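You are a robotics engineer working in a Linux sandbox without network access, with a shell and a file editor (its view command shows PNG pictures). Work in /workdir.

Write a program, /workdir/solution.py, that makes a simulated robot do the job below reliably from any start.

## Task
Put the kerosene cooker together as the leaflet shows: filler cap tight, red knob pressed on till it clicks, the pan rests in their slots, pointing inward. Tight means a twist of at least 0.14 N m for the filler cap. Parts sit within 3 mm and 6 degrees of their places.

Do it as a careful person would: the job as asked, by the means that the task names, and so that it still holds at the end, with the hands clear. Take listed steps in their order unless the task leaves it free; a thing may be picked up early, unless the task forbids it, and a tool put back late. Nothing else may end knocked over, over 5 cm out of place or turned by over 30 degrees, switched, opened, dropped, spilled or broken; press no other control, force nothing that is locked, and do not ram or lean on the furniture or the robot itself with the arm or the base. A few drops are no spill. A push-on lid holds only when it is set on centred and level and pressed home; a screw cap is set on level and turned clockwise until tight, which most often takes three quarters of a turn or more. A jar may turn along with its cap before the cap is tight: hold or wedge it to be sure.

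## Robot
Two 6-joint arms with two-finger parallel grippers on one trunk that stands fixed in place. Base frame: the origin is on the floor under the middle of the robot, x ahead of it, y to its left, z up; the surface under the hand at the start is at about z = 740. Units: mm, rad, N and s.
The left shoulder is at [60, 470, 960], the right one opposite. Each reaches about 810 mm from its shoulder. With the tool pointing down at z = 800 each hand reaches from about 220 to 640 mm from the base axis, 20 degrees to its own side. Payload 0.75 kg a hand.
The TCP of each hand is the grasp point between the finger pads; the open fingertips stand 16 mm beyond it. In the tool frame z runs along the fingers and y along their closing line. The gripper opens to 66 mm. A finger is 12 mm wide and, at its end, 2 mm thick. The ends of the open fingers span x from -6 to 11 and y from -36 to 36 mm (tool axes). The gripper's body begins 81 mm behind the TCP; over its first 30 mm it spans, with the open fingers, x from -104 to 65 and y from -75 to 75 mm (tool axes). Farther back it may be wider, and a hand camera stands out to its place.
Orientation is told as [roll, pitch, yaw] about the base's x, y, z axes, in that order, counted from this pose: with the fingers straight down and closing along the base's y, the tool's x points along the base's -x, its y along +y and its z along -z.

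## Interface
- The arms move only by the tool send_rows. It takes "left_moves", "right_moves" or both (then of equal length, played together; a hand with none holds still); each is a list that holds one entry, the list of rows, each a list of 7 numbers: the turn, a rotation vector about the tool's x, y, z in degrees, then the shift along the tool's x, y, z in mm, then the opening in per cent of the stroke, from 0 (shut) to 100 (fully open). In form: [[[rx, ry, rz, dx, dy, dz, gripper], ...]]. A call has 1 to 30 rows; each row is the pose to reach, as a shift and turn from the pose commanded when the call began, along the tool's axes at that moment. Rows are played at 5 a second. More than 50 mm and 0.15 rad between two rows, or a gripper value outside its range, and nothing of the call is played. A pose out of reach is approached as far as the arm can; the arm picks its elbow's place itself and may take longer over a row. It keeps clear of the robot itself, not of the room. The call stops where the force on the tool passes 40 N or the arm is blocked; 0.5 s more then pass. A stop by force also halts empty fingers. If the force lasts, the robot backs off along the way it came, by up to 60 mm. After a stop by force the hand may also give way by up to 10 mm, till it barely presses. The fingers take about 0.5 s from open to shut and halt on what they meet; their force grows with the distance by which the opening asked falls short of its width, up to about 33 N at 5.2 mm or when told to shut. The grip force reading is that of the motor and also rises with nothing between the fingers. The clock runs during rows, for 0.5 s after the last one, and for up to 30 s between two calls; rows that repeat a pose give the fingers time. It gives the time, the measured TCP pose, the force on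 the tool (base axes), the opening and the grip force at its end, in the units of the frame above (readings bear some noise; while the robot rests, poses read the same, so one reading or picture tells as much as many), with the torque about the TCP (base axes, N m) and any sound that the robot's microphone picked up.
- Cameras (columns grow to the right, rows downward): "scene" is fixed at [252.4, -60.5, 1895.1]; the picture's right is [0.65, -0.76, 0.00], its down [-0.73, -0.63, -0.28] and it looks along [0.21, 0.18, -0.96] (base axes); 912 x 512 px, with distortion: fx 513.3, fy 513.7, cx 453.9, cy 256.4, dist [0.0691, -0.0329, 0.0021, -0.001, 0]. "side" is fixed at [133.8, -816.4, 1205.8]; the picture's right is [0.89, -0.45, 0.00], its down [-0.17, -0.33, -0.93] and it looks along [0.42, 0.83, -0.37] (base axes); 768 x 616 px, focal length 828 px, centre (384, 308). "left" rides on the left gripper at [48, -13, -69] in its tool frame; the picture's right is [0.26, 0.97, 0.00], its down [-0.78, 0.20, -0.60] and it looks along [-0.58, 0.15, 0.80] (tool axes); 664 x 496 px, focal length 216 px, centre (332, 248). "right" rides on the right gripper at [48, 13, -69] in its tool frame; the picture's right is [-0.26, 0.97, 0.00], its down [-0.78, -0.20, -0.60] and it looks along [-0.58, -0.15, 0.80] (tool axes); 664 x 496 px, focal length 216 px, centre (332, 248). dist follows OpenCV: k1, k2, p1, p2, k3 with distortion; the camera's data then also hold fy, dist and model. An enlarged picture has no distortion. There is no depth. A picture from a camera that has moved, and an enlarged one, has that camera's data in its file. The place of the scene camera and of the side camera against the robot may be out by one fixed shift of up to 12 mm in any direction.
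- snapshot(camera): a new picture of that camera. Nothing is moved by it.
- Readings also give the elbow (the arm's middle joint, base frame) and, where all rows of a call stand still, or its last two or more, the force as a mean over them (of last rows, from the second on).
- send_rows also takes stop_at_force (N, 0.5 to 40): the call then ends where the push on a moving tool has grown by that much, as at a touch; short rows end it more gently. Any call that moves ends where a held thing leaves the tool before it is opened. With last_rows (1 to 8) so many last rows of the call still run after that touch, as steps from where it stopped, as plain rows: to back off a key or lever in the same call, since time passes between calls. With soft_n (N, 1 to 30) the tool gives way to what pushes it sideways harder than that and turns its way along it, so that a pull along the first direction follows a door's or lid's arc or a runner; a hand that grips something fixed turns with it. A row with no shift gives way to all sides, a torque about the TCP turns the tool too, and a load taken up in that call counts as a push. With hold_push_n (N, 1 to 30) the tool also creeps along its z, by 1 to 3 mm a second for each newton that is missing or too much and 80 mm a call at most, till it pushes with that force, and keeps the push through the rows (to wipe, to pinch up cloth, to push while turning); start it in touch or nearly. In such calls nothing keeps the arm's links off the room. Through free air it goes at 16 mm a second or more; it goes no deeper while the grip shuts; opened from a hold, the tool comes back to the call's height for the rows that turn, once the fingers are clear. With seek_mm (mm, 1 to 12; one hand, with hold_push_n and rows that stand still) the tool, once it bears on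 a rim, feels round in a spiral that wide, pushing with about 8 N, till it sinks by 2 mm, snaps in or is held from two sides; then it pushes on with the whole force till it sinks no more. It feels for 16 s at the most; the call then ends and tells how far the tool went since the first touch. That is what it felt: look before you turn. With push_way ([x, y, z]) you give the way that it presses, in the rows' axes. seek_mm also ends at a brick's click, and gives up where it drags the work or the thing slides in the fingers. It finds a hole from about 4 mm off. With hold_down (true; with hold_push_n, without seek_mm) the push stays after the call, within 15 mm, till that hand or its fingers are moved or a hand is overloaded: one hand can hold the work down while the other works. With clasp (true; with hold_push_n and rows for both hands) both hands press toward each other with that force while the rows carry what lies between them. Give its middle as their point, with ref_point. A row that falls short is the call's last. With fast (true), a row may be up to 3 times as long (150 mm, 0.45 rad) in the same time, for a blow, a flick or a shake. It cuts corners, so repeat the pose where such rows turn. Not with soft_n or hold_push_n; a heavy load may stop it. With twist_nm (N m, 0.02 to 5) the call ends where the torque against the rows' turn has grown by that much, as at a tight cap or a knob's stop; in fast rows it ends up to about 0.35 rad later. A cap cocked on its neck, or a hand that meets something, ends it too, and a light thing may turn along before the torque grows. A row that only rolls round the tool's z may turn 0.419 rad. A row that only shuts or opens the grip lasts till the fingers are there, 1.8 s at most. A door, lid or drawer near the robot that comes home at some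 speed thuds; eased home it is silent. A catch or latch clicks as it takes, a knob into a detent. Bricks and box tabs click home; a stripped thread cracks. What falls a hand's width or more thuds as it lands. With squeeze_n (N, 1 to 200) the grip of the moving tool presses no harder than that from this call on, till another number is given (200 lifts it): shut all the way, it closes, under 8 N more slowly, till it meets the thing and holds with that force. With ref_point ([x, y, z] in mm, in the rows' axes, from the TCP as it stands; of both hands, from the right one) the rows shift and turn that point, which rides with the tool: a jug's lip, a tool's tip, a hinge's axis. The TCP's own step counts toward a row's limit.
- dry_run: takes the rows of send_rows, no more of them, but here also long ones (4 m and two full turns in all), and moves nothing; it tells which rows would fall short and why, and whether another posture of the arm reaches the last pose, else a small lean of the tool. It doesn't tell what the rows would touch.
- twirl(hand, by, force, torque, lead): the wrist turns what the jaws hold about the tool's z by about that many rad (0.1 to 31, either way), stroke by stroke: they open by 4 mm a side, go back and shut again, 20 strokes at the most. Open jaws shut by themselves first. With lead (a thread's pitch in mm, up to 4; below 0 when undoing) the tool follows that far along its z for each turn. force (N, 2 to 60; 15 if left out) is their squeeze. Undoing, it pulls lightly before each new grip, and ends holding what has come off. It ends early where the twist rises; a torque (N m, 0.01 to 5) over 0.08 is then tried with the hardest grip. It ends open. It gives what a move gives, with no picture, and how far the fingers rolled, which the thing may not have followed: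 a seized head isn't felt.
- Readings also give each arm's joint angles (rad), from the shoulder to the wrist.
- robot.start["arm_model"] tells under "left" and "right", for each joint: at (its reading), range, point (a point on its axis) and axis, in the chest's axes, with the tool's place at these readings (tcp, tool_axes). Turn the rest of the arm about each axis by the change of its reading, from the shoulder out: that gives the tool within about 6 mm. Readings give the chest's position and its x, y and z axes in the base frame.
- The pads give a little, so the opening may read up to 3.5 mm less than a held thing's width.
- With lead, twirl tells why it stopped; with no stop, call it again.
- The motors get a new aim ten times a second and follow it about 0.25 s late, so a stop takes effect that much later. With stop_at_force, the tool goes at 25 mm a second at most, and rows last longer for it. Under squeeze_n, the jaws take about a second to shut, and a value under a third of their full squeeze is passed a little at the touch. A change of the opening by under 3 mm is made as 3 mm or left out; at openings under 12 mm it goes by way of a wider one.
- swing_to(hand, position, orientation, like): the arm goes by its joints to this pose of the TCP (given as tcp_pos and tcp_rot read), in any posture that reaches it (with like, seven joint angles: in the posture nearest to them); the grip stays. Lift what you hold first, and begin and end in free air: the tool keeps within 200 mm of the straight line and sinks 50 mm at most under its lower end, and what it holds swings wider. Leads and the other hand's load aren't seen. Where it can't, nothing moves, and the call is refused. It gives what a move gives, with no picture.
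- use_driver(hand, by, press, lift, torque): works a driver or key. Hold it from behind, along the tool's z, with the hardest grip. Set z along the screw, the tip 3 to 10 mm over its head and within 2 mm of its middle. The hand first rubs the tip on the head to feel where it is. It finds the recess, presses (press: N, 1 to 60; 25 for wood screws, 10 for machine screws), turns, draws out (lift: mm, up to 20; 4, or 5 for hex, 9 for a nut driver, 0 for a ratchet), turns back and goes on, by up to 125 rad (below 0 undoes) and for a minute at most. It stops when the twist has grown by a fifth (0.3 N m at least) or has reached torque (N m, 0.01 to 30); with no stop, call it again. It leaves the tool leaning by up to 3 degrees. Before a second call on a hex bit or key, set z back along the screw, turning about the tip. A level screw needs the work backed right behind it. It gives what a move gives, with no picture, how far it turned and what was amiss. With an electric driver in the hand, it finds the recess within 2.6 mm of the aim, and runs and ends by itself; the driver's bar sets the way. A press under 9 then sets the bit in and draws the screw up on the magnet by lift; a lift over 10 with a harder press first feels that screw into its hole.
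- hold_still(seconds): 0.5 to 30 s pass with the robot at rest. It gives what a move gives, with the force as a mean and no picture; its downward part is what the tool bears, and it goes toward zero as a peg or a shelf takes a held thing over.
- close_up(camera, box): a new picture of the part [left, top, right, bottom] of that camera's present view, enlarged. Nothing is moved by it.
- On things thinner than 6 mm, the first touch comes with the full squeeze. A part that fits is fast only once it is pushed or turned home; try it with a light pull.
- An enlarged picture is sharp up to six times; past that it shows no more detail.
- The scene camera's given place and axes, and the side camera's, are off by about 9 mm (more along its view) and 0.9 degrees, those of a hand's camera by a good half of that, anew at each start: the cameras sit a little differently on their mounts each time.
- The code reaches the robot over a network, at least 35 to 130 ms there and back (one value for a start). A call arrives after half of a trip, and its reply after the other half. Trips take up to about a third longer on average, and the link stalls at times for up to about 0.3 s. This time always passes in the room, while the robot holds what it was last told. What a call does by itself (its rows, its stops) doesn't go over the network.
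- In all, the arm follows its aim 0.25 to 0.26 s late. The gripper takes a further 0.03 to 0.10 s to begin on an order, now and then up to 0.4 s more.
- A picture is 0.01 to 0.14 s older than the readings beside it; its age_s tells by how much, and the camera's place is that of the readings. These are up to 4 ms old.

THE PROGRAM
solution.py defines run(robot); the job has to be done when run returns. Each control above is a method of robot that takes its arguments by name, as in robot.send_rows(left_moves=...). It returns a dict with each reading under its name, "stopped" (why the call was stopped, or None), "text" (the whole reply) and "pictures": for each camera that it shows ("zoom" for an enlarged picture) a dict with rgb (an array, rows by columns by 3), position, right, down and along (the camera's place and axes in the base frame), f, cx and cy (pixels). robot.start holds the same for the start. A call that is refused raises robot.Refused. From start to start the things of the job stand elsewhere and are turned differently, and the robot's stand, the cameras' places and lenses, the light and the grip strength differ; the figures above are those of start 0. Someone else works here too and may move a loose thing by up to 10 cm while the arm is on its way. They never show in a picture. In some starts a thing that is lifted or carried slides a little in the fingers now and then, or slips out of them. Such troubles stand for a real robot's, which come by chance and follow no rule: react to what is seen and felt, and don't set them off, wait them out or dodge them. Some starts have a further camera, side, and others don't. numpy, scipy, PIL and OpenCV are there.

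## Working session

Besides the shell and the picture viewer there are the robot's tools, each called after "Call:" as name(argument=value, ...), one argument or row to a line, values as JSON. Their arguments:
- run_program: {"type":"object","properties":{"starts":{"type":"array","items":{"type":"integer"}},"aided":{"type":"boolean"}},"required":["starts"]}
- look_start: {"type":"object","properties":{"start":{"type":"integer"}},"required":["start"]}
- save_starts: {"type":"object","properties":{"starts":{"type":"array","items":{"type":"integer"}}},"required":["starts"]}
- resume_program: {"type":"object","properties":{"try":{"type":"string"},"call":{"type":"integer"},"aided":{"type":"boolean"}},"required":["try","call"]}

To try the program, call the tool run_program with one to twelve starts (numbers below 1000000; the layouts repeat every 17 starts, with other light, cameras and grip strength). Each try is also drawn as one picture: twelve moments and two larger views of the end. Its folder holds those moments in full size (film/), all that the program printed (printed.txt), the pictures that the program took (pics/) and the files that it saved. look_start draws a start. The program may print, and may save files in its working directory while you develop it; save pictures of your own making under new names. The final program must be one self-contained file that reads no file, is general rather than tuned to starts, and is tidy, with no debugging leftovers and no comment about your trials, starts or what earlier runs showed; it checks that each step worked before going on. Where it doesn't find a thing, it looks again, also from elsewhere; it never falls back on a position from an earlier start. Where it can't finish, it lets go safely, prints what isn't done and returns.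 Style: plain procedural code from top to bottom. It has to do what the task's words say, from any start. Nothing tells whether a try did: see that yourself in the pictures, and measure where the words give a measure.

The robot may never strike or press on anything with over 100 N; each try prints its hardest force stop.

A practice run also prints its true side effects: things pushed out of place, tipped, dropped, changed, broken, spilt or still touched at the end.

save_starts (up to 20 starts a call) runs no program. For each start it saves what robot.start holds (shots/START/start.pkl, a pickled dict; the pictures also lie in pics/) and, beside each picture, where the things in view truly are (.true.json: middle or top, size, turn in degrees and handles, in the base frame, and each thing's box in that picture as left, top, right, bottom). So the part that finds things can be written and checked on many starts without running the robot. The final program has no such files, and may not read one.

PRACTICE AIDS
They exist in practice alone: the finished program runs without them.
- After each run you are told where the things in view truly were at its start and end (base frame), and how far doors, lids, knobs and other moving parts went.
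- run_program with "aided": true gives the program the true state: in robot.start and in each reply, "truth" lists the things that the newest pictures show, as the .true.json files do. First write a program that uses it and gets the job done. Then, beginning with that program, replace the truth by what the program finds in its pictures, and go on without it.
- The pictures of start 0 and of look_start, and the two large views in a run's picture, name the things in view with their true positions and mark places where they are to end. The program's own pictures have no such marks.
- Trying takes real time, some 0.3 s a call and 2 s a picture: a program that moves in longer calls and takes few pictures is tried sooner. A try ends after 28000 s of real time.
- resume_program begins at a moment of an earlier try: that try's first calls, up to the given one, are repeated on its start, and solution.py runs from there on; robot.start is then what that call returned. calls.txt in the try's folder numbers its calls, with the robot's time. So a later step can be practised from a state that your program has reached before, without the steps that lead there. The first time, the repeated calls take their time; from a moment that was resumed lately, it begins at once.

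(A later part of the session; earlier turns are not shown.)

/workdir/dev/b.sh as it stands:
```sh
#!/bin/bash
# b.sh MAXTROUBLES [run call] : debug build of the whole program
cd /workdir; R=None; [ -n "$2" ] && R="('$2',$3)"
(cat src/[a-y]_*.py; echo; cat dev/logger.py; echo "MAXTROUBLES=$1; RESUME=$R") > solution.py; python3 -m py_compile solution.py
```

Call:
run_program(
  starts=[201,202,203,204,205,206,207,208,209,210,211,212],
)

```text
start 201: the program ran to its end; ended at 987 s after 819 calls; force stops 0; side effects: none; picture: runs/044_start201/film.png
truly, at the start (base frame, mm): kerosene cooker tank middle [422.0, -26.0, 829.0], turned -180.0 degrees; narrow flame sleeve middle [273.0, -341.0, 777.0], turned 112.0 degrees; flame spreader middle [471.0, -209.0, 752.0], turned -64.0 degrees; wide flame sleeve middle [387.0, -489.0, 775.0], turned -79.0 degrees; heat drum middle [524.0, -352.0, 780.0], turned 70.0 degrees; cooker top ring middle [490.0, 227.0, 749.0], turned 92.0 degrees; pan rest middle [306.0, 378.0, 757.0], turned 77.0 degrees; pan rest middle [255.0, 205.0, 757.0], turned 8.0 degrees; pan rest middle [337.0, 241.0, 757.0], turned -128.0 degrees; filler cap middle [373.0, -349.0, 749.0], turned -168.0 degrees; wick lever knob middle [672.0, -135.0, 751.0], turned -112.0 degrees
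truly, at the end (base frame, mm): kerosene cooker tank middle [308.0, 41.0, 828.0], turned 143.0 degrees; narrow flame sleeve middle [319.0, 32.0, 856.0], turned 75.0 degrees; flame spreader middle [319.0, 32.0, 899.0], turned -145.0 degrees; wide flame sleeve middle [319.0, 32.0, 854.0], turned -125.0 degrees; heat drum middle [319.0, 32.0, 859.0], turned -26.0 degrees; cooker top ring middle [320.0, 31.0, 914.0], turned 144.0 degrees; pan rest middle [261.0, 38.0, 926.0], turned 174.0 degrees; pan rest middle [343.0, -22.0, 926.0], turned -66.0 degrees; pan rest middle [355.0, 78.0, 926.0], turned 53.0 degrees; filler cap middle [373.0, 102.0, 821.0], turned 109.0 degrees; wick lever knob middle [212.0, 114.0, 813.0], turned -105.0 degrees
Setback with the narrow sleeve: the narrow sleeve slides in the fingers.

start 202: the program ran to its end; ended at 857 s after 716 calls; force stops 0; side effects: none; picture: runs/044_start202/film.png
truly, at the start (base frame, mm): kerosene cooker tank middle [423.0, -32.0, 829.0], turned -88.0 degrees; narrow flame sleeve middle [410.0, -480.0, 777.0], turned -166.0 degrees; flame spreader middle [281.0, -307.0, 752.0], turned -54.0 degrees; wide flame sleeve middle [599.0, -83.0, 775.0], turned -5.0 degrees; heat drum middle [497.0, -309.0, 780.0], turned -62.0 degrees; cooker top ring middle [541.0, 239.0, 749.0], turned -105.0 degrees; pan rest middle [379.0, 190.0, 757.0], turned -148.0 degrees; pan rest middle [261.0, 96.0, 757.0], turned 114.0 degrees; pan rest middle [311.0, 346.0, 757.0], turned 15.0 degrees; filler cap middle [366.0, -289.0, 749.0], turned -179.0 degrees; wick lever knob middle [577.0, -159.0, 751.0], turned -5.0 degrees
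truly, at the end (base frame, mm): kerosene cooker tank middle [356.0, 77.0, 828.0], turned -88.0 degrees; narrow flame sleeve middle [356.0, 92.0, 856.0], turned -120.0 degrees; flame spreader middle [356.0, 92.0, 899.0], turned -158.0 degrees; wide flame sleeve middle [356.0, 92.0, 854.0], turned -18.0 degrees; heat drum middle [356.0, 91.0, 859.0], turned -63.0 degrees; cooker top ring middle [356.0, 91.0, 914.0], turned -88.0 degrees; pan rest middle [387.0, 42.0, 926.0], turned -57.0 degrees; pan rest middle [297.0, 89.0, 926.0], turned -178.0 degrees; pan rest middle [383.0, 143.0, 926.0], turned 62.0 degrees; filler cap middle [268.0, 89.0, 821.0], turned -102.0 degrees; wick lever knob middle [360.0, -43.0, 813.0], turned 28.0 degrees

start 203: the program ran to its end; ended at 1142 s after 943 calls; force stops 0; side effects: none; picture: runs/044_start203/film.png
truly, at the start (base frame, mm): kerosene cooker tank middle [579.0, -34.0, 829.0], turned 7.0 degrees; narrow flame sleeve middle [622.0, -263.0, 777.0], turned -111.0 degrees; flame spreader middle [504.0, -255.0, 752.0], turned -142.0 degrees; wide flame sleeve middle [403.0, -254.0, 775.0], turned -74.0 degrees; heat drum middle [585.0, -467.0, 780.0], turned 106.0 degrees; cooker top ring middle [541.0, 220.0, 749.0], turned -89.0 degrees; pan rest middle [372.0, 81.0, 757.0], turned 40.0 degrees; pan rest middle [539.0, 386.0, 757.0], turned 178.0 degrees; pan rest middle [394.0, 175.0, 757.0], turned 9.0 degrees; filler cap middle [383.0, -76.0, 749.0], turned 54.0 degrees; wick lever knob middle [379.0, -403.0, 751.0], turned -107.0 degrees
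truly, at the end (base frame, mm): kerosene cooker tank middle [376.0, 18.0, 828.0], turned -107.0 degrees; narrow flame sleeve middle [380.0, 31.0, 856.0], turned -173.0 degrees; flame spreader middle [379.0, 32.0, 899.0], turned 126.0 degrees; wide flame sleeve middle [380.0, 31.0, 854.0], turned 164.0 degrees; heat drum middle [380.0, 31.0, 859.0], turned 44.0 degrees; cooker top ring middle [380.0, 30.0, 914.0], turned -107.0 degrees; pan rest middle [424.0, 70.0, 926.0], turned 43.0 degrees; pan rest middle [394.0, -28.0, 926.0], turned -77.0 degrees; pan rest middle [323.0, 47.0, 926.0], turned 163.0 degrees; filler cap middle [296.0, 58.0, 821.0], turned 82.0 degrees; wick lever knob middle [340.0, -97.0, 813.0], turned -64.0 degrees
Setback with the cap: the cap left the fingers.
Setback with the ring: the left arm stopped: stopped in row 4 (left hand): the held thing left the tool; the commanded pose is now the measured one.

start 204: the program ran to its end; ended at 1213 s after 958 calls; force stops 0; side effects: none; picture: runs/044_start204/film.png
truly, at the start (base frame, mm): kerosene cooker tank middle [543.0, 134.0, 829.0], turned -13.0 degrees; narrow flame sleeve middle [411.0, -340.0, 777.0], turned -26.0 degrees; flame spreader middle [727.0, -225.0, 752.0], turned -47.0 degrees; wide flame sleeve middle [490.0, -57.0, 775.0], turned -86.0 degrees; heat drum middle [643.0, -96.0, 780.0], turned -105.0 degrees; cooker top ring middle [567.0, 431.0, 749.0], turned 104.0 degrees; pan rest middle [377.0, 454.0, 757.0], turned 131.0 degrees; pan rest middle [330.0, 83.0, 757.0], turned -164.0 degrees; pan rest middle [308.0, 182.0, 757.0], turned -25.0 degrees; filler cap middle [596.0, -240.0, 749.0], turned -21.0 degrees; wick lever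 knob middle [386.0, -156.0, 751.0], turned -19.0 degrees; red rice dough middle [485.0, -1025.0, 769.0], turned -90.0 degrees; steel dough disc middle [485.0, -1025.0, 742.0], turned 0.0 degrees
truly, at the end (base frame, mm): kerosene cooker tank middle [388.0, 31.0, 828.0], turned -77.0 degrees; narrow flame sleeve middle [385.0, 45.0, 856.0], turned 19.0 degrees; flame spreader middle [385.0, 44.0, 899.0], turned -18.0 degrees; wide flame sleeve middle [384.0, 44.0, 854.0], turned 57.0 degrees; heat drum middle [385.0, 45.0, 859.0], turned -75.0 degrees; cooker top ring middle [385.0, 45.0, 914.0], turned 42.0 degrees; pan rest middle [425.0, 1.0, 926.0], turned -48.0 degrees; pan rest middle [403.0, 100.0, 926.0], turned 72.0 degrees; pan rest middle [328.0, 32.0, 926.0], turned -168.0 degrees; filler cap middle [299.0, 25.0, 821.0], turned 86.0 degrees; wick lever knob middle [416.0, -86.0, 813.0], turned 39.0 degrees
Setback with the cap: the tank is not where it was.

start 205: the program ran to its end; ended at 892 s after 725 calls; force stops 0; side effects: none; picture: runs/044_start205/film.png
truly, at the start (base frame, mm): kerosene cooker tank middle [419.0, -10.0, 829.0], turned 180.0 degrees; narrow flame sleeve middle [428.0, -298.0, 777.0], turned 51.0 degrees; flame spreader middle [534.0, -333.0, 752.0], turned -63.0 degrees; wide flame sleeve middle [645.0, -157.0, 775.0], turned 174.0 degrees; heat drum middle [689.0, -344.0, 780.0], turned 98.0 degrees; cooker top ring middle [537.0, 225.0, 749.0], turned -89.0 degrees; pan rest middle [349.0, 207.0, 757.0], turned -50.0 degrees; pan rest middle [433.0, 407.0, 757.0], turned -140.0 degrees; pan rest middle [399.0, 295.0, 757.0], turned 121.0 degrees; filler cap middle [489.0, -214.0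, 749.0], turned 28.0 degrees; wick lever knob middle [350.0, -221.0, 751.0], turned -79.0 degrees
truly, at the end (base frame, mm): kerosene cooker tank middle [358.0, 47.0, 828.0], turned 150.0 degrees; narrow flame sleeve middle [370.0, 39.0, 856.0], turned -23.0 degrees; flame spreader middle [370.0, 40.0, 899.0], turned -78.0 degrees; wide flame sleeve middle [370.0, 39.0, 854.0], turned 174.0 degrees; heat drum middle [370.0, 39.0, 859.0], turned 54.0 degrees; cooker top ring middle [370.0, 39.0, 914.0], turned -90.0 degrees; pan rest middle [400.0, 90.0, 926.0], turned 60.0 degrees; pan rest middle [399.0, -11.0, 926.0], turned -60.0 degrees; pan rest middle [311.0, 39.0, 926.0], turned -180.0 degrees; filler cap middle [414.0, 116.0, 821.0], turned -106.0 degrees; wick lever knob middle [253.0, 106.0, 813.0], turned -153.0 degrees
Setback with the cap: the tank is not where it was.

start 206: the program ran to its end; ended at 949 s after 819 calls; force stops 0; side effects: none; picture: runs/044_start206/film.png
truly, at the start (base frame, mm): kerosene cooker tank middle [589.0, -80.0, 829.0], turned -99.0 degrees; narrow flame sleeve middle [358.0, -175.0, 777.0], turned -80.0 degrees; flame spreader middle [534.0, -314.0, 752.0], turned -152.0 degrees; wide flame sleeve middle [589.0, -397.0, 775.0], turned -160.0 degrees; heat drum middle [658.0, -515.0, 780.0], turned -156.0 degrees; cooker top ring middle [588.0, 298.0, 749.0], turned 88.0 degrees; pan rest middle [456.0, 108.0, 757.0], turned 138.0 degrees; pan rest middle [376.0, 206.0, 757.0], turned 101.0 degrees; pan rest middle [435.0, 282.0, 757.0], turned 99.0 degrees; filler cap middle [360.0, -277.0, 749.0], turned 148.0 degrees; wick lever knob middle [645.0, -298.0, 751.0], turned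 44.0 degrees
truly, at the end (base frame, mm): kerosene cooker tank middle [376.0, 69.0, 828.0], turned -136.0 degrees; narrow flame sleeve middle [387.0, 78.0, 856.0], turned -124.0 degrees; flame spreader middle [386.0, 77.0, 899.0], turned 164.0 degrees; wide flame sleeve middle [386.0, 77.0, 854.0], turned -114.0 degrees; heat drum middle [386.0, 78.0, 859.0], turned -126.0 degrees; cooker top ring middle [386.0, 77.0, 914.0], turned 107.0 degrees; pan rest middle [344.0, 117.0, 926.0], turned 137.0 degrees; pan rest middle [443.0, 94.0, 926.0], turned 16.0 degrees; pan rest middle [373.0, 20.0, 926.0], turned -103.0 degrees; filler cap middle [326.0, 142.0, 821.0], turned 106.0 degrees; wick lever knob middle [289.0, -15.0, 813.0], turned 59.0 degrees

start 207: the program ran to its end; ended at 2355 s after 2531 calls; force stops 0; side effects: none; picture: runs/044_start207/film.png
truly, at the start (base frame, mm): kerosene cooker tank middle [485.0, -58.0, 829.0], turned -79.0 degrees; narrow flame sleeve middle [354.0, -252.0, 777.0], turned -172.0 degrees; flame spreader middle [371.0, -374.0, 752.0], turned 170.0 degrees; wide flame sleeve middle [475.0, -436.0, 775.0], turned 162.0 degrees; heat drum middle [495.0, -310.0, 780.0], turned 77.0 degrees; cooker top ring middle [595.0, 270.0, 749.0], turned -91.0 degrees; pan rest middle [298.0, 170.0, 757.0], turned -120.0 degrees; pan rest middle [397.0, 246.0, 757.0], turned -91.0 degrees; pan rest middle [469.0, 213.0, 757.0], turned -91.0 degrees; filler cap middle [666.0, -364.0, 749.0], turned -85.0 degrees; wick lever knob middle [657.0, -172.0, 751.0], turned 86.0 degrees
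truly, at the end (base frame, mm): kerosene cooker tank middle [466.0, -89.0, 829.0], turned -77.0 degrees; narrow flame sleeve middle [462.0, -75.0, 857.0], turned -128.0 degrees; flame spreader middle [461.0, -75.0, 899.0], turned -147.0 degrees; wide flame sleeve middle [463.0, -508.0, 775.0], turned 117.0 degrees; heat drum middle [463.0, -365.0, 780.0], turned 17.0 degrees; cooker top ring middle [595.0, 270.0, 749.0], turned -91.0 degrees; pan rest middle [298.0, 170.0, 757.0], turned -120.0 degrees; pan rest middle [397.0, 246.0, 757.0], turned -91.0 degrees; pan rest middle [469.0, 213.0, 757.0], turned -91.0 degrees; filler cap middle [377.0, -94.0, 821.0], turned 49.0 degrees; wick lever knob middle [493.0, -206.0, 813.0], turned 115.0 degrees
Setback with the narrow sleeve: the narrow sleeve is not where it was.
Setback with the narrow sleeve: the narrow sleeve is not where it was.
Setback with the narrow sleeve: the narrow sleeve is not where it was.
Setback with the narrow sleeve: the narrow sleeve is not where it was.
Setback with the narrow sleeve: the narrow sleeve is not where it was.
Setback with the narrow sleeve: the narrow sleeve is not where it was.
Setback with the narrow sleeve: the narrow sleeve is not where it was.
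Setback with the narrow sleeve: the narrow sleeve is not where it was.
Setback with the narrow sleeve: the narrow sleeve is not where it was.
Setback with the narrow sleeve: the narrow sleeve is not where it was.
Setback with the narrow sleeve: the narrow sleeve is not where it was.
Setback with the narrow sleeve: the narrow sleeve is not where it was.
Setback with the narrow sleeve: the narrow sleeve is not where it was.
Setback with the narrow sleeve: the narrow sleeve is not where it was.
Setback with the narrow sleeve: the narrow sleeve is not where it was.
Not done: narrow sleeve, spreader, wide sleeve, drum, ring, rest 1, rest 2, rest 3

start 208: the program ran to its end; ended at 1109 s after 863 calls; force stops 0; side effects: none; picture: runs/044_start208/film.png
truly, at the start (base frame, mm): kerosene cooker tank middle [472.0, 67.0, 829.0], turned -90.0 degrees; narrow flame sleeve middle [349.0, -278.0, 777.0], turned -19.0 degrees; flame spreader middle [454.0, -404.0, 752.0], turned 65.0 degrees; wide flame sleeve middle [391.0, -152.0, 775.0], turned 63.0 degrees; heat drum middle [591.0, -249.0, 780.0], turned -157.0 degrees; cooker top ring middle [557.0, 395.0, 749.0], turned 32.0 degrees; pan rest middle [381.0, 247.0, 757.0], turned 56.0 degrees; pan rest middle [301.0, 215.0, 757.0], turned -117.0 degrees; pan rest middle [376.0, 443.0, 757.0], turned 61.0 degrees; filler cap middle [627.0, -384.0, 749.0], turned 103.0 degrees; wick lever knob middle [295.0, -126.0, 751.0], turned 177.0 degrees
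truly, at the end (base frame, mm): kerosene cooker tank middle [363.0, 34.0, 828.0], turned -88.0 degrees; narrow flame sleeve middle [363.0, 48.0, 856.0], turned -21.0 degrees; flame spreader middle [362.0, 49.0, 899.0], turned 144.0 degrees; wide flame sleeve middle [362.0, 48.0, 854.0], turned 80.0 degrees; heat drum middle [362.0, 48.0, 859.0], turned -170.0 degrees; cooker top ring middle [362.0, 50.0, 914.0], turned 32.0 degrees; pan rest middle [394.0, 1.0, 926.0], turned -57.0 degrees; pan rest middle [304.0, 47.0, 926.0], turned -177.0 degrees; pan rest middle [390.0, 102.0, 926.0], turned 63.0 degrees; filler cap middle [274.0, 46.0, 821.0], turned 123.0 degrees; wick lever knob middle [367.0, -86.0, 813.0], turned -28.0 degrees
Setback with the cap: the cap left the fingers.
Setback with the knob: the knob is not where it was.
Setback with the rest 3: the left arm stopped: stopped in row 4 (left hand): the held thing left the tool; the commanded pose is now the measured one.

start 209: the program ran to its end; ended at 1024 s after 835 calls; force stops 0; side effects: none; picture: runs/044_start209/film.png
truly, at the start (base frame, mm): kerosene cooker tank middle [546.0, 23.0, 829.0], turned -85.0 degrees; narrow flame sleeve middle [389.0, -278.0, 777.0], turned -77.0 degrees; flame spreader middle [581.0, -359.0, 752.0], turned -12.0 degrees; wide flame sleeve middle [326.0, 4.0, 775.0], turned 166.0 degrees; heat drum middle [628.0, -191.0, 780.0], turned 3.0 degrees; cooker top ring middle [508.0, 410.0, 749.0], turned -113.0 degrees; pan rest middle [588.0, 229.0, 757.0], turned 153.0 degrees; pan rest middle [318.0, 175.0, 757.0], turned 118.0 degrees; pan rest middle [344.0, 380.0, 757.0], turned -52.0 degrees; filler cap middle [370.0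, -195.0, 749.0], turned -148.0 degrees; wick lever knob middle [564.0, -298.0, 751.0], turned 23.0 degrees
truly, at the end (base frame, mm): kerosene cooker tank middle [374.0, 36.0, 828.0], turned -90.0 degrees; narrow flame sleeve middle [375.0, 50.0, 856.0], turned -63.0 degrees; flame spreader middle [375.0, 50.0, 899.0], turned -130.0 degrees; wide flame sleeve middle [375.0, 50.0, 854.0], turned 153.0 degrees; heat drum middle [375.0, 50.0, 859.0], turned -40.0 degrees; cooker top ring middle [375.0, 52.0, 914.0], turned -89.0 degrees; pan rest middle [404.0, 2.0, 926.0], turned -59.0 degrees; pan rest middle [316.0, 51.0, 926.0], turned -179.0 degrees; pan rest middle [403.0, 102.0, 926.0], turned 61.0 degrees; filler cap middle [287.0, 51.0, 821.0], turned -120.0 degrees; wick lever knob middle [374.0, -84.0, 813.0], turned -158.0 degrees
Setback with the spreader: the spreader slides in the fingers.

start 210: the program ran to its end; ended at 1301 s after 1033 calls; force stops 0; side effects: none; picture: runs/044_start210/film.png
truly, at the start (base frame, mm): kerosene cooker tank middle [421.0, -82.0, 829.0], turned 88.0 degrees; narrow flame sleeve middle [709.0, -133.0, 777.0], turned 76.0 degrees; flame spreader middle [624.0, -251.0, 752.0], turned 89.0 degrees; wide flame sleeve middle [566.0, -498.0, 775.0], turned 82.0 degrees; heat drum middle [505.0, -327.0, 780.0], turned 5.0 degrees; cooker top ring middle [534.0, 265.0, 749.0], turned -39.0 degrees; pan rest middle [315.0, 196.0, 757.0], turned 71.0 degrees; pan rest middle [382.0, 93.0, 757.0], turned 147.0 degrees; pan rest middle [354.0, 416.0, 757.0], turned 13.0 degrees; filler cap middle [339.0, -321.0, 749.0], turned -173.0 degrees; wick lever knob middle [613.0, -330.0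, 751.0], turned 39.0 degrees
truly, at the end (base frame, mm): kerosene cooker tank middle [359.0, 105.0, 828.0], turned 97.0 degrees; narrow flame sleeve middle [360.0, 90.0, 856.0], turned -21.0 degrees; flame spreader middle [360.0, 89.0, 899.0], turned -99.0 degrees; wide flame sleeve middle [360.0, 90.0, 854.0], turned 135.0 degrees; heat drum middle [360.0, 90.0, 859.0], turned 14.0 degrees; cooker top ring middle [360.0, 90.0, 914.0], turned -23.0 degrees; pan rest middle [337.0, 37.0, 926.0], turned -113.0 degrees; pan rest middle [419.0, 97.0, 926.0], turned 7.0 degrees; pan rest middle [324.0, 137.0, 926.0], turned 127.0 degrees; filler cap middle [448.0, 101.0, 821.0], turned 31.0 degrees; wick lever knob middle [344.0, 224.0, 813.0], turned -109.0 degrees
Setback with the drum: the drum slides in the fingers.
Setback with the ring: the left arm stopped: stopped in row 4 (left hand): the held thing left the tool; the commanded pose is now the measured one.
Setback with the ring: the left arm stopped: stopped in row 4 (left hand): the held thing left the tool; the commanded pose is now the measured one.

start 211: the program ran to its end; ended at 894 s after 716 calls; force stops 0; side effects: none; picture: runs/044_start211/film.png
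truly, at the start (base frame, mm): kerosene cooker tank middle [486.0, -67.0, 829.0], turned -89.0 degrees; narrow flame sleeve middle [759.0, -264.0, 777.0], turned -142.0 degrees; flame spreader middle [648.0, -388.0, 752.0], turned 80.0 degrees; wide flame sleeve middle [420.0, -257.0, 775.0], turned -107.0 degrees; heat drum middle [497.0, -454.0, 780.0], turned -26.0 degrees; cooker top ring middle [569.0, 235.0, 749.0], turned -22.0 degrees; pan rest middle [419.0, 157.0, 757.0], turned -94.0 degrees; pan rest middle [339.0, 132.0, 757.0], turned -46.0 degrees; pan rest middle [362.0, 371.0, 757.0], turned 140.0 degrees; filler cap middle [515.0, -241.0, 749.0], turned -10.0 degrees; wick lever knob middle [295.0, -202.0, 751.0], turned -179.0 degrees
truly, at the end (base frame, mm): kerosene cooker tank middle [367.0, 68.0, 828.0], turned -91.0 degrees; narrow flame sleeve middle [368.0, 82.0, 856.0], turned -149.0 degrees; flame spreader middle [368.0, 83.0, 899.0], turned 124.0 degrees; wide flame sleeve middle [368.0, 82.0, 854.0], turned -92.0 degrees; heat drum middle [368.0, 82.0, 859.0], turned -72.0 degrees; cooker top ring middle [368.0, 82.0, 914.0], turned 29.0 degrees; pan rest middle [396.0, 31.0, 926.0], turned -60.0 degrees; pan rest middle [398.0, 132.0, 926.0], turned 60.0 degrees; pan rest middle [308.0, 83.0, 926.0], turned 179.0 degrees; filler cap middle [279.0, 84.0, 821.0], turned 109.0 degrees; wick lever knob middle [365.0, -52.0, 813.0], turned -153.0 degrees

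start 212: the program ran to its end; ended at 1040 s after 890 calls; force stops 0; side effects: none; picture: runs/044_start212/film.png
truly, at the start (base frame, mm): kerosene cooker tank middle [465.0, -121.0, 829.0], turned -179.0 degrees; narrow flame sleeve middle [431.0, -350.0, 777.0], turned 142.0 degrees; flame spreader middle [562.0, -330.0, 752.0], turned 164.0 degrees; wide flame sleeve middle [681.0, -224.0, 775.0], turned 161.0 degrees; heat drum middle [557.0, -511.0, 780.0], turned -104.0 degrees; cooker top ring middle [577.0, 213.0, 749.0], turned 125.0 degrees; pan rest middle [349.0, 72.0, 757.0], turned 116.0 degrees; pan rest middle [335.0, 214.0, 757.0], turned 127.0 degrees; pan rest middle [318.0, 325.0, 757.0], turned -18.0 degrees; filler cap middle [413.0, -490.0, 749.0], turned -109.0 degrees; wick lever knob middle [363.0, -431.0, 751.0], turned 69.0 degrees
truly, at the end (base frame, mm): kerosene cooker tank middle [337.0, 14.0, 828.0], turned 115.0 degrees; narrow flame sleeve middle [342.0, 1.0, 856.0], turned 43.0 degrees; flame spreader middle [342.0, 0.0, 899.0], turned 114.0 degrees; wide flame sleeve middle [342.0, 0.0, 854.0], turned 96.0 degrees; heat drum middle [342.0, 0.0, 859.0], turned -107.0 degrees; cooker top ring middle [342.0, 0.0, 914.0], turned 116.0 degrees; pan rest middle [337.0, -58.0, 926.0], turned -94.0 degrees; pan rest middle [293.0, 34.0, 926.0], turned 145.0 degrees; pan rest middle [395.0, 26.0, 926.0], turned 26.0 degrees; filler cap middle [422.0, 39.0, 821.0], turned -14.0 degrees; wick lever knob middle [285.0, 123.0, 813.0], turned 16.0 degrees
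Setback with the cap: the tank is not where it was.
Setback with the cap: the right hand cannot reach its place.
```

View /workdir/runs/044_start207/film.png

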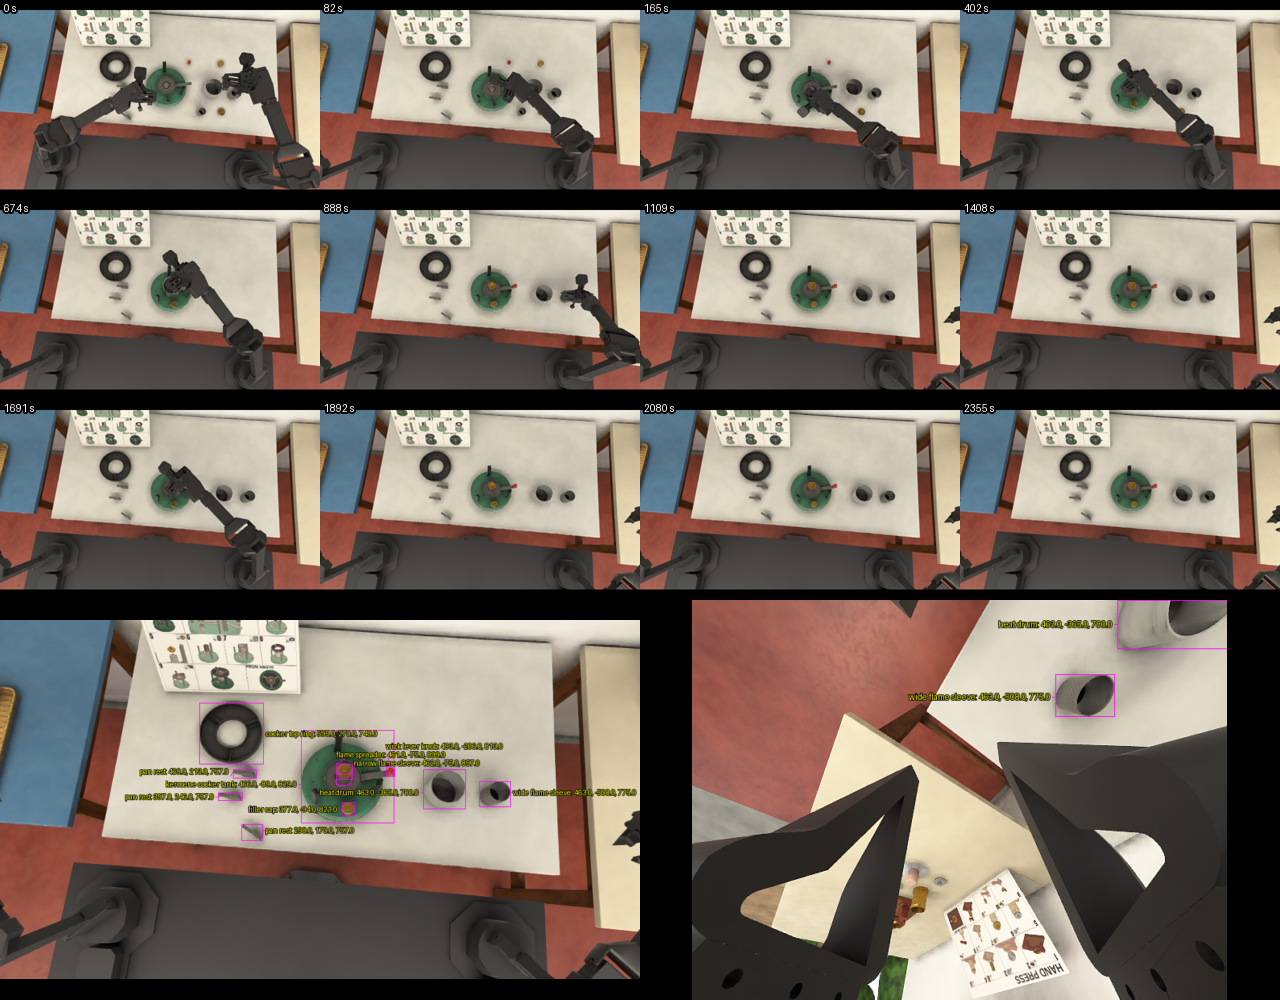

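```bash
cd /workdir; cd runs/044_start207; head -c 600 calls.txt; echo; ls pics | wc -l; ls pics | sed -n '1,12p'; grep -n "scene" calls.txt | grep snapshot | cut -c1-80 | head -30
```

```text
1 1.1 s send_rows
2 7.3 s send_rows
3 8.1 s send_rows
4 12.6 s send_rows
5 12.6 s snapshot
6 12.8 s close_up
7 12.9 s close_up
8 13.1 s close_up
9 13.2 s close_up
10 13.3 s close_up
11 13.4 s close_up
12 13.6 s close_up
13 13.7 s close_up
14 13.8 s close_up
15 28.7 s send_rows
16 33.3 s send_rows
17 33.3 s snapshot
18 34.6 s send_rows
19 36.6 s send_rows
20 36.7 s snapshot
21 37.8 s send_rows
22 41.3 s send_rows
23 41.5 s snapshot
24 42.9 s send_rows
25 48.6 s send_rows
26 49.4 s send_rows
27 53.8 s send_rows
28 53.9 s snapshot
29 55.1 s send_rows
30 57.3 s send_rows
31 57.3 s snapshot
32 58.7
3282
000_left.json
000_left.png
000_right.json
000_right.png
000_scene.json
000_scene.png
000_side.json
000_side.png
007_scene.json
007_scene.png
008_zoom.json
008_zoom.png
```

```bash
cd /workdir/runs/044_start207; awk '$4=="snapshot"{n++} $4!="send_rows"{k++; if($4=="snapshot" && $2>640 && $2<1130) printf "%d:%s(%d) ",$1,$2,k}' calls.txt; echo; ls pics/*.png | sort -t/ -k2 -n | awk 'NR>4' | wc -l; awk '$4!="send_rows"' calls.txt | wc -l; ls pics/*.png | sort -t/ -k2 -n | sed -n '150,260p' | sed 's/pics.//;s/.png//' | tr '\n' ' '; cat ../../tmp/mont.py
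```

```text
560:642.0(185) 561:642.3(186) 575:661.0(195) 578:665.0(196) 581:669.0(197) 584:671.6(198) 587:679.3(199) 599:697.3(209) 600:697.6(210) 610:706.1(218) 611:706.4(219) 622:721.2(228) 623:721.5(229) 634:731.5(238) 635:731.7(239) 649:751.8(248) 650:752.1(249) 659:760.4(256) 660:760.7(257) 671:771.6(266) 672:771.9(267) 682:780.9(275) 683:781.2(276) 697:809.0(285) 700:811.8(286) 703:814.5(287) 706:818.6(288) 709:824.3(289) 712:826.7(290) 714:828.0(291) 717:830.2(292) 720:833.3(293) 723:839.9(294) 725:841.2(295) 742:855.2(296) 745:861.8(297) 748:864.2(298) 750:865.7(299) 753:869.3(300) 756:877.5(301) 759:880.1(302) 772:891.6(303) 775:897.3(304) 778:899.8(305) 781:908.5(306) 793:923.2(316) 794:923.4(317) 804:928.5(325) 805:928.8(326) 816:935.6(335) 817:935.9(336) 828:942.4(345) 829:942.6(346) 843:960.2(355) 844:960.5(356) 853:965.6(363) 854:965.9(364) 865:973.1(373) 866:973.3(374) 876:978.8(382) 877:979.0(383) 891:997.6(392) 894:999.7(393) 897:1002.5(394) 900:1011.1(395) 912:1025.1(405) 913:1025.4(406) 923:1030.6(414) 924:1030.9(415) 935:1037.5(424) 936:1037.7(425) 947:1044.1(434) 948:1044.3(435) 962:1061.6(444) 963:1061.8(445) 973:1067.1(453) 974:1067.3(454) 985:1074.4(463) 986:1074.7(464) 996:1080.4(472) 997:1080.7(473) 1011:1099.4(482) 1013:1101.0(483) 1016:1109.2(484) 1028:1123.0(494) 1029:1123.3(495) 1039:1128.6(503) 1040:1128.8(504) 
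1637
1637
553_zoom 557_left 558_left 559_zoom 560_zoom 561_zoom 562_zoom 563_zoom 564_zoom 565_zoom 566_zoom 572_right 573_right 574_zoom 575_zoom 576_zoom 577_zoom 578_zoom 579_zoom 580_zoom 583_right 584_right 585_zoom 586_zoom 587_zoom 588_zoom 589_zoom 590_zoom 591_zoom 592_zoom 595_right 596_right 597_zoom 598_zoom 599_zoom 600_zoom 601_zoom 602_zoom 603_zoom 607_right 608_right 609_zoom 610_zoom 611_zoom 612_zoom 613_zoom 614_zoom 615_zoom 616_zoom 622_right 625_right 628_right 631_right 635_scene 636_zoom 637_zoom 638_zoom 639_zoom 640_zoom 641_zoom 642_zoom 643_zoom 644_zoom 647_left 648_left 649_zoom 650_zoom 651_zoom 652_zoom 653_zoom 654_zoom 655_zoom 658_left 659_left 660_zoom 661_zoom 662_zoom 663_zoom 664_zoom 665_zoom 666_zoom 667_zoom 671_left 672_left 673_zoom 674_zoom 675_zoom 676_zoom 677_zoom 678_zoom 679_zoom 680_zoom 683_left 684_left 685_zoom 686_zoom 687_zoom 688_zoom 689_zoom 690_zoom 691_zoom 692_zoom 698_right 699_right 700_zoom 701_zoom 702_zoom 703_zoom 704_zoom 705_zoom 709_right import sys, cv2, numpy as np
# mont.py out cols width files...
out=sys.argv[1]; cols=int(sys.argv[2]); w=int(sys.argv[3]); fs=sys.argv[4:]
ims=[cv2.imread(f) for f in fs]
h=max(int(round(i.shape[0]*w/i.shape[1])) for i in ims)
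res=[]
for f,i in zip(fs,ims):
    j=cv2.resize(i,(w,int(round(i.shape[0]*w/i.shape[1]))),interpolation=cv2.INTER_AREA)
    k=np.zeros((h,w,3),np.uint8); k[:j.shape[0]]=j
    cv2.putText(k,f.split('/')[-1][:-4],(3,14),0,0.45,(0,255,255),1)
    res.append(k)
while len(res)%cols: res.append(res[0]*0)
cv2.imwrite(out,np.vstack([np.hstack(res[i:i+cols]) for i in range(0,len(res),cols)]))
```

```bash
cd /workdir/runs/044_start207; python3 - <<'E'
import glob,subprocess
fs=sorted([f for f in glob.glob('pics/*.png') if not f[5:].startswith('000')],key=lambda f:int(f[5:].split('_')[0]))
calls=[l.split() for l in open('calls.txt') if l.split()[3]!='send_rows']
L=[(int(c[0]),float(c[1]),f) for c,f in zip(calls,fs) if c[3]=='snapshot' and 440<int(c[0])<782]
print(' '.join('%d:%s'%(a,f[5:-4]) for a,b,f in L))
E
```

```text
445:489_right 449:493_right 452:497_right 455:500_right 458:503_right 461:506_right 464:509_scene 476:521_left 477:522_left 487:532_left 488:533_left 500:545_left 501:546_left 511:557_left 512:558_left 526:572_right 527:573_right 537:583_right 538:584_right 549:595_right 550:596_right 560:607_right 561:608_right 575:622_right 578:625_right 581:628_right 584:631_right 587:635_scene 599:647_left 600:648_left 610:658_left 611:659_left 622:671_left 623:672_left 634:683_left 635:684_left 649:698_right 650:699_right 659:709_right 660:710_right 671:721_right 672:722_right 682:732_right 683:733_right 697:748_right 700:751_right 703:754_right 706:757_right 709:760_right 712:763_right 714:765_right 717:768_right 720:771_right 723:774_right 725:776_right 742:794_right 745:797_right 748:800_right 750:802_right 753:805_right 756:808_right 759:811_right 772:825_right 775:828_right 778:831_right 781:834_scene
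```

```bash
cd /workdir/runs/044_start207/pics; python3 /workdir/tmp/mont.py /workdir/tmp/m.png 3 530 489_right.png 493_right.png 497_right.png 500_right.png 503_right.png 506_right.png 622_right.png 625_right.png 631_right.png
```

```text
(no output)
```

View /workdir/tmp/m.png

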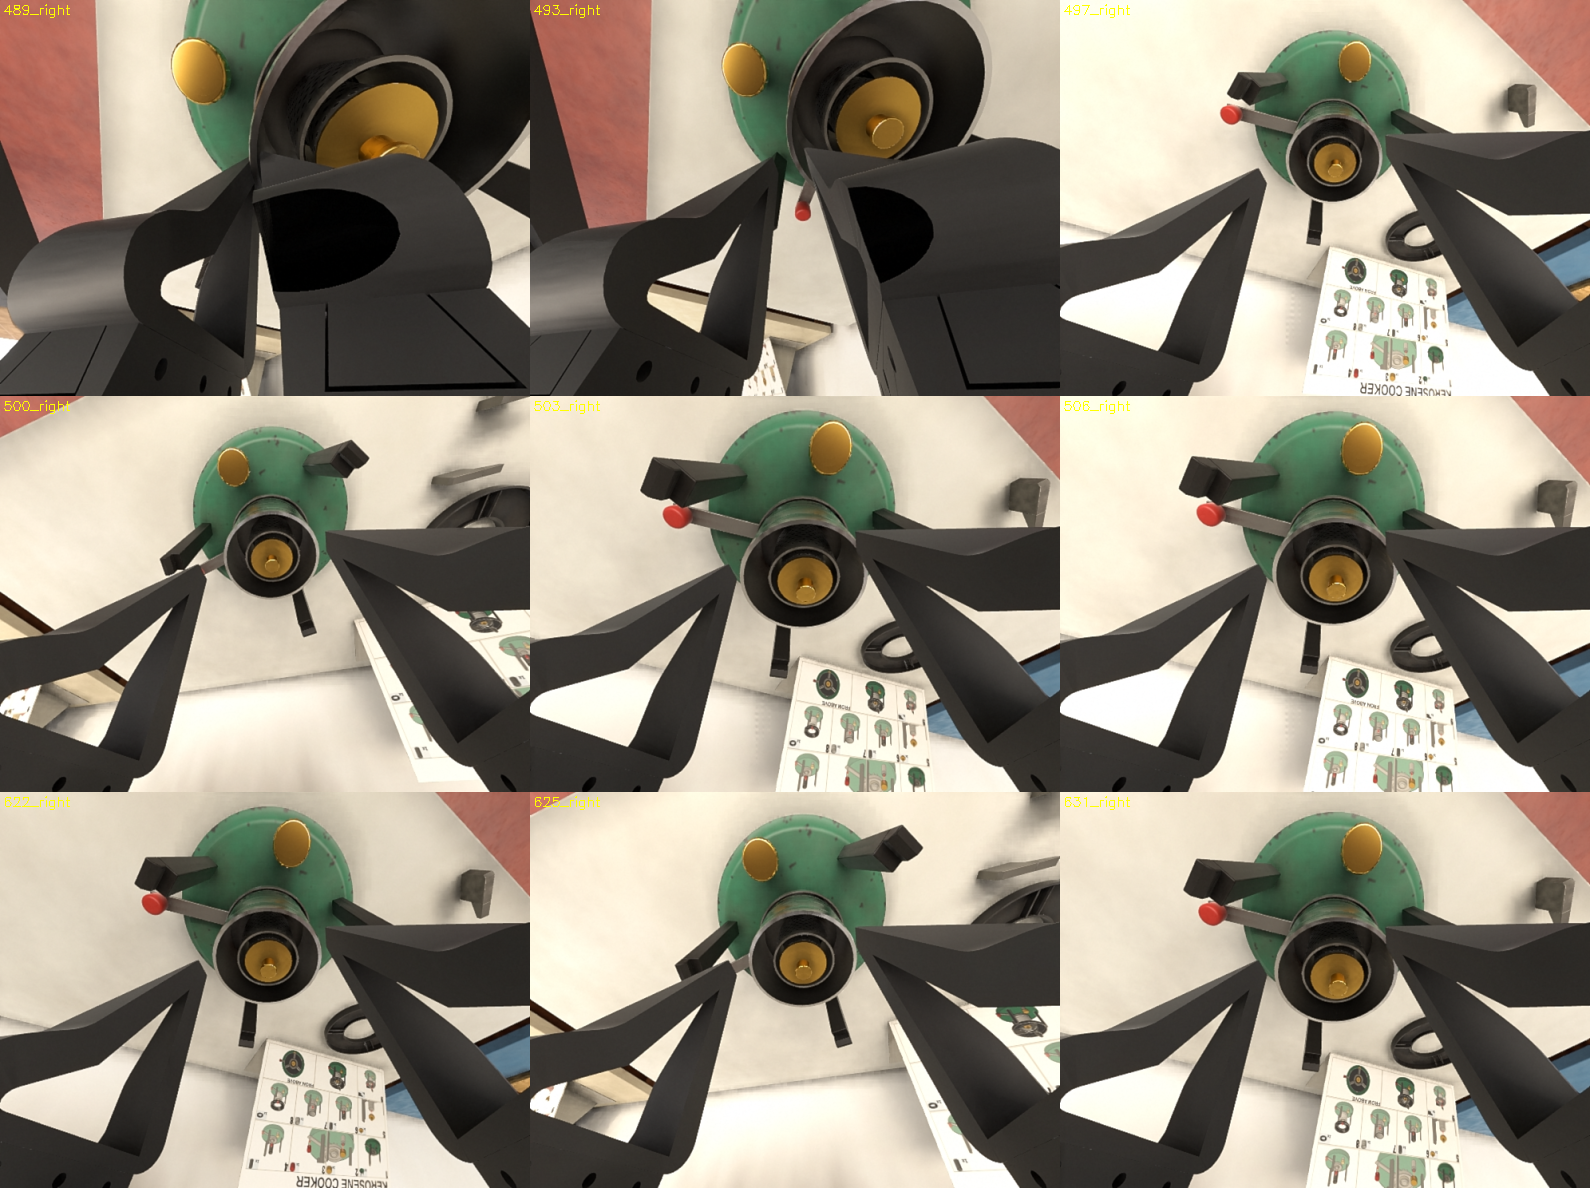

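```bash
cd /workdir; cp final.py final_044.py; dev/b.sh 3
```

```text
(no output)
```

Call:
run_program(
  starts=[207,203,208,212],
  aided=true,
)

```text
start 207: the program ran to its end; ended at 940 s after 802 calls; force stops 0; side effects: none; picture: runs/045_start207/film.png
truly, at the start (base frame, mm): kerosene cooker tank middle [485.0, -58.0, 829.0], turned -79.0 degrees; narrow flame sleeve middle [354.0, -252.0, 777.0], turned -172.0 degrees; flame spreader middle [371.0, -374.0, 752.0], turned 170.0 degrees; wide flame sleeve middle [475.0, -436.0, 775.0], turned 162.0 degrees; heat drum middle [495.0, -310.0, 780.0], turned 77.0 degrees; cooker top ring middle [595.0, 270.0, 749.0], turned -91.0 degrees; pan rest middle [298.0, 170.0, 757.0], turned -120.0 degrees; pan rest middle [397.0, 246.0, 757.0], turned -91.0 degrees; pan rest middle [469.0, 213.0, 757.0], turned -91.0 degrees; filler cap middle [666.0, -364.0, 749.0], turned -85.0 degrees; wick lever knob middle [657.0, -172.0, 751.0], turned 86.0 degrees
truly, at the end (base frame, mm): kerosene cooker tank middle [375.0, 38.0, 828.0], turned -92.0 degrees; narrow flame sleeve middle [376.0, 52.0, 856.0], turned -143.0 degrees; flame spreader middle [377.0, 52.0, 899.0], turned -162.0 degrees; wide flame sleeve middle [376.0, 52.0, 854.0], turned 129.0 degrees; heat drum middle [376.0, 52.0, 859.0], turned 60.0 degrees; cooker top ring middle [376.0, 53.0, 914.0], turned -92.0 degrees; pan rest middle [407.0, 103.0, 926.0], turned 58.0 degrees; pan rest middle [316.0, 56.0, 926.0], turned 177.0 degrees; pan rest middle [402.0, 2.0, 926.0], turned -63.0 degrees; filler cap middle [288.0, 56.0, 821.0], turned 34.0 degrees; wick lever knob middle [370.0, -82.0, 813.0], turned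 98.0 degrees

start 203: the program ran to its end; ended at 1069 s after 907 calls; force stops 0; side effects: none; picture: runs/045_start203/film.png
truly, at the start (base frame, mm): kerosene cooker tank middle [579.0, -34.0, 829.0], turned 7.0 degrees; narrow flame sleeve middle [622.0, -263.0, 777.0], turned -111.0 degrees; flame spreader middle [504.0, -255.0, 752.0], turned -142.0 degrees; wide flame sleeve middle [403.0, -254.0, 775.0], turned -74.0 degrees; heat drum middle [585.0, -467.0, 780.0], turned 106.0 degrees; cooker top ring middle [541.0, 220.0, 749.0], turned -89.0 degrees; pan rest middle [372.0, 81.0, 757.0], turned 40.0 degrees; pan rest middle [539.0, 386.0, 757.0], turned 178.0 degrees; pan rest middle [394.0, 175.0, 757.0], turned 9.0 degrees; filler cap middle [383.0, -76.0, 749.0], turned 54.0 degrees; wick lever knob middle [379.0, -403.0, 751.0], turned -107.0 degrees
truly, at the end (base frame, mm): kerosene cooker tank middle [393.0, 30.0, 829.0], turned -90.0 degrees; narrow flame sleeve middle [394.0, 45.0, 856.0], turned -156.0 degrees; flame spreader middle [393.0, 46.0, 899.0], turned 83.0 degrees; wide flame sleeve middle [393.0, 45.0, 854.0], turned -179.0 degrees; heat drum middle [394.0, 45.0, 859.0], turned 61.0 degrees; cooker top ring middle [393.0, 45.0, 914.0], turned -90.0 degrees; pan rest middle [422.0, 96.0, 926.0], turned 60.0 degrees; pan rest middle [423.0, -6.0, 926.0], turned -59.0 degrees; pan rest middle [335.0, 44.0, 926.0], turned -180.0 degrees; filler cap middle [305.0, 45.0, 821.0], turned -79.0 degrees; wick lever knob middle [394.0, -90.0, 813.0], turned -45.0 degrees
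Setback with the spreader: the right hand meets something on its way down.

start 208: the program ran to its end; ended at 900 s after 743 calls; force stops 0; side effects: none; picture: runs/045_start208/film.png
truly, at the start (base frame, mm): kerosene cooker tank middle [472.0, 67.0, 829.0], turned -90.0 degrees; narrow flame sleeve middle [349.0, -278.0, 777.0], turned -19.0 degrees; flame spreader middle [454.0, -404.0, 752.0], turned 65.0 degrees; wide flame sleeve middle [391.0, -152.0, 775.0], turned 63.0 degrees; heat drum middle [591.0, -249.0, 780.0], turned -157.0 degrees; cooker top ring middle [557.0, 395.0, 749.0], turned 32.0 degrees; pan rest middle [381.0, 247.0, 757.0], turned 56.0 degrees; pan rest middle [301.0, 215.0, 757.0], turned -117.0 degrees; pan rest middle [376.0, 443.0, 757.0], turned 61.0 degrees; filler cap middle [627.0, -384.0, 749.0], turned 103.0 degrees; wick lever knob middle [295.0, -126.0, 751.0], turned 177.0 degrees
truly, at the end (base frame, mm): kerosene cooker tank middle [359.0, 25.0, 828.0], turned -98.0 degrees; narrow flame sleeve middle [361.0, 39.0, 856.0], turned -33.0 degrees; flame spreader middle [361.0, 39.0, 899.0], turned 116.0 degrees; wide flame sleeve middle [361.0, 39.0, 854.0], turned 55.0 degrees; heat drum middle [361.0, 39.0, 859.0], turned -136.0 degrees; cooker top ring middle [361.0, 41.0, 914.0], turned 22.0 degrees; pan rest middle [383.0, -13.0, 926.0], turned -68.0 degrees; pan rest middle [302.0, 49.0, 926.0], turned 172.0 degrees; pan rest middle [397.0, 87.0, 926.0], turned 52.0 degrees; filler cap middle [274.0, 53.0, 821.0], turned 108.0 degrees; wick lever knob middle [341.0, -94.0, 813.0], turned -147.0 degrees
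Setback with the narrow sleeve: the narrow sleeve slides in the fingers.
Setback with the wide sleeve: the wide sleeve is not where it was.

start 212: the program ran to its end; ended at 883 s after 760 calls; force stops 0; side effects: none; picture: runs/045_start212/film.png
truly, at the start (base frame, mm): kerosene cooker tank middle [465.0, -121.0, 829.0], turned -179.0 degrees; narrow flame sleeve middle [431.0, -350.0, 777.0], turned 142.0 degrees; flame spreader middle [562.0, -330.0, 752.0], turned 164.0 degrees; wide flame sleeve middle [681.0, -224.0, 775.0], turned 161.0 degrees; heat drum middle [557.0, -511.0, 780.0], turned -104.0 degrees; cooker top ring middle [577.0, 213.0, 749.0], turned 125.0 degrees; pan rest middle [349.0, 72.0, 757.0], turned 116.0 degrees; pan rest middle [335.0, 214.0, 757.0], turned 127.0 degrees; pan rest middle [318.0, 325.0, 757.0], turned -18.0 degrees; filler cap middle [413.0, -490.0, 749.0], turned -109.0 degrees; wick lever knob middle [363.0, -431.0, 751.0], turned 69.0 degrees
truly, at the end (base frame, mm): kerosene cooker tank middle [337.0, 40.0, 828.0], turned 120.0 degrees; narrow flame sleeve middle [344.0, 27.0, 856.0], turned 67.0 degrees; flame spreader middle [344.0, 28.0, 899.0], turned 104.0 degrees; wide flame sleeve middle [343.0, 27.0, 854.0], turned 101.0 degrees; heat drum middle [343.0, 27.0, 859.0], turned -148.0 degrees; cooker top ring middle [343.0, 29.0, 914.0], turned 1.0 degrees; pan rest middle [394.0, 59.0, 926.0], turned 30.0 degrees; pan rest middle [291.0, 58.0, 926.0], turned 151.0 degrees; pan rest middle [343.0, -30.0, 926.0], turned -89.0 degrees; filler cap middle [420.0, 72.0, 821.0], turned -156.0 degrees; wick lever knob middle [276.0, 145.0, 813.0], turned 9.0 degrees
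```

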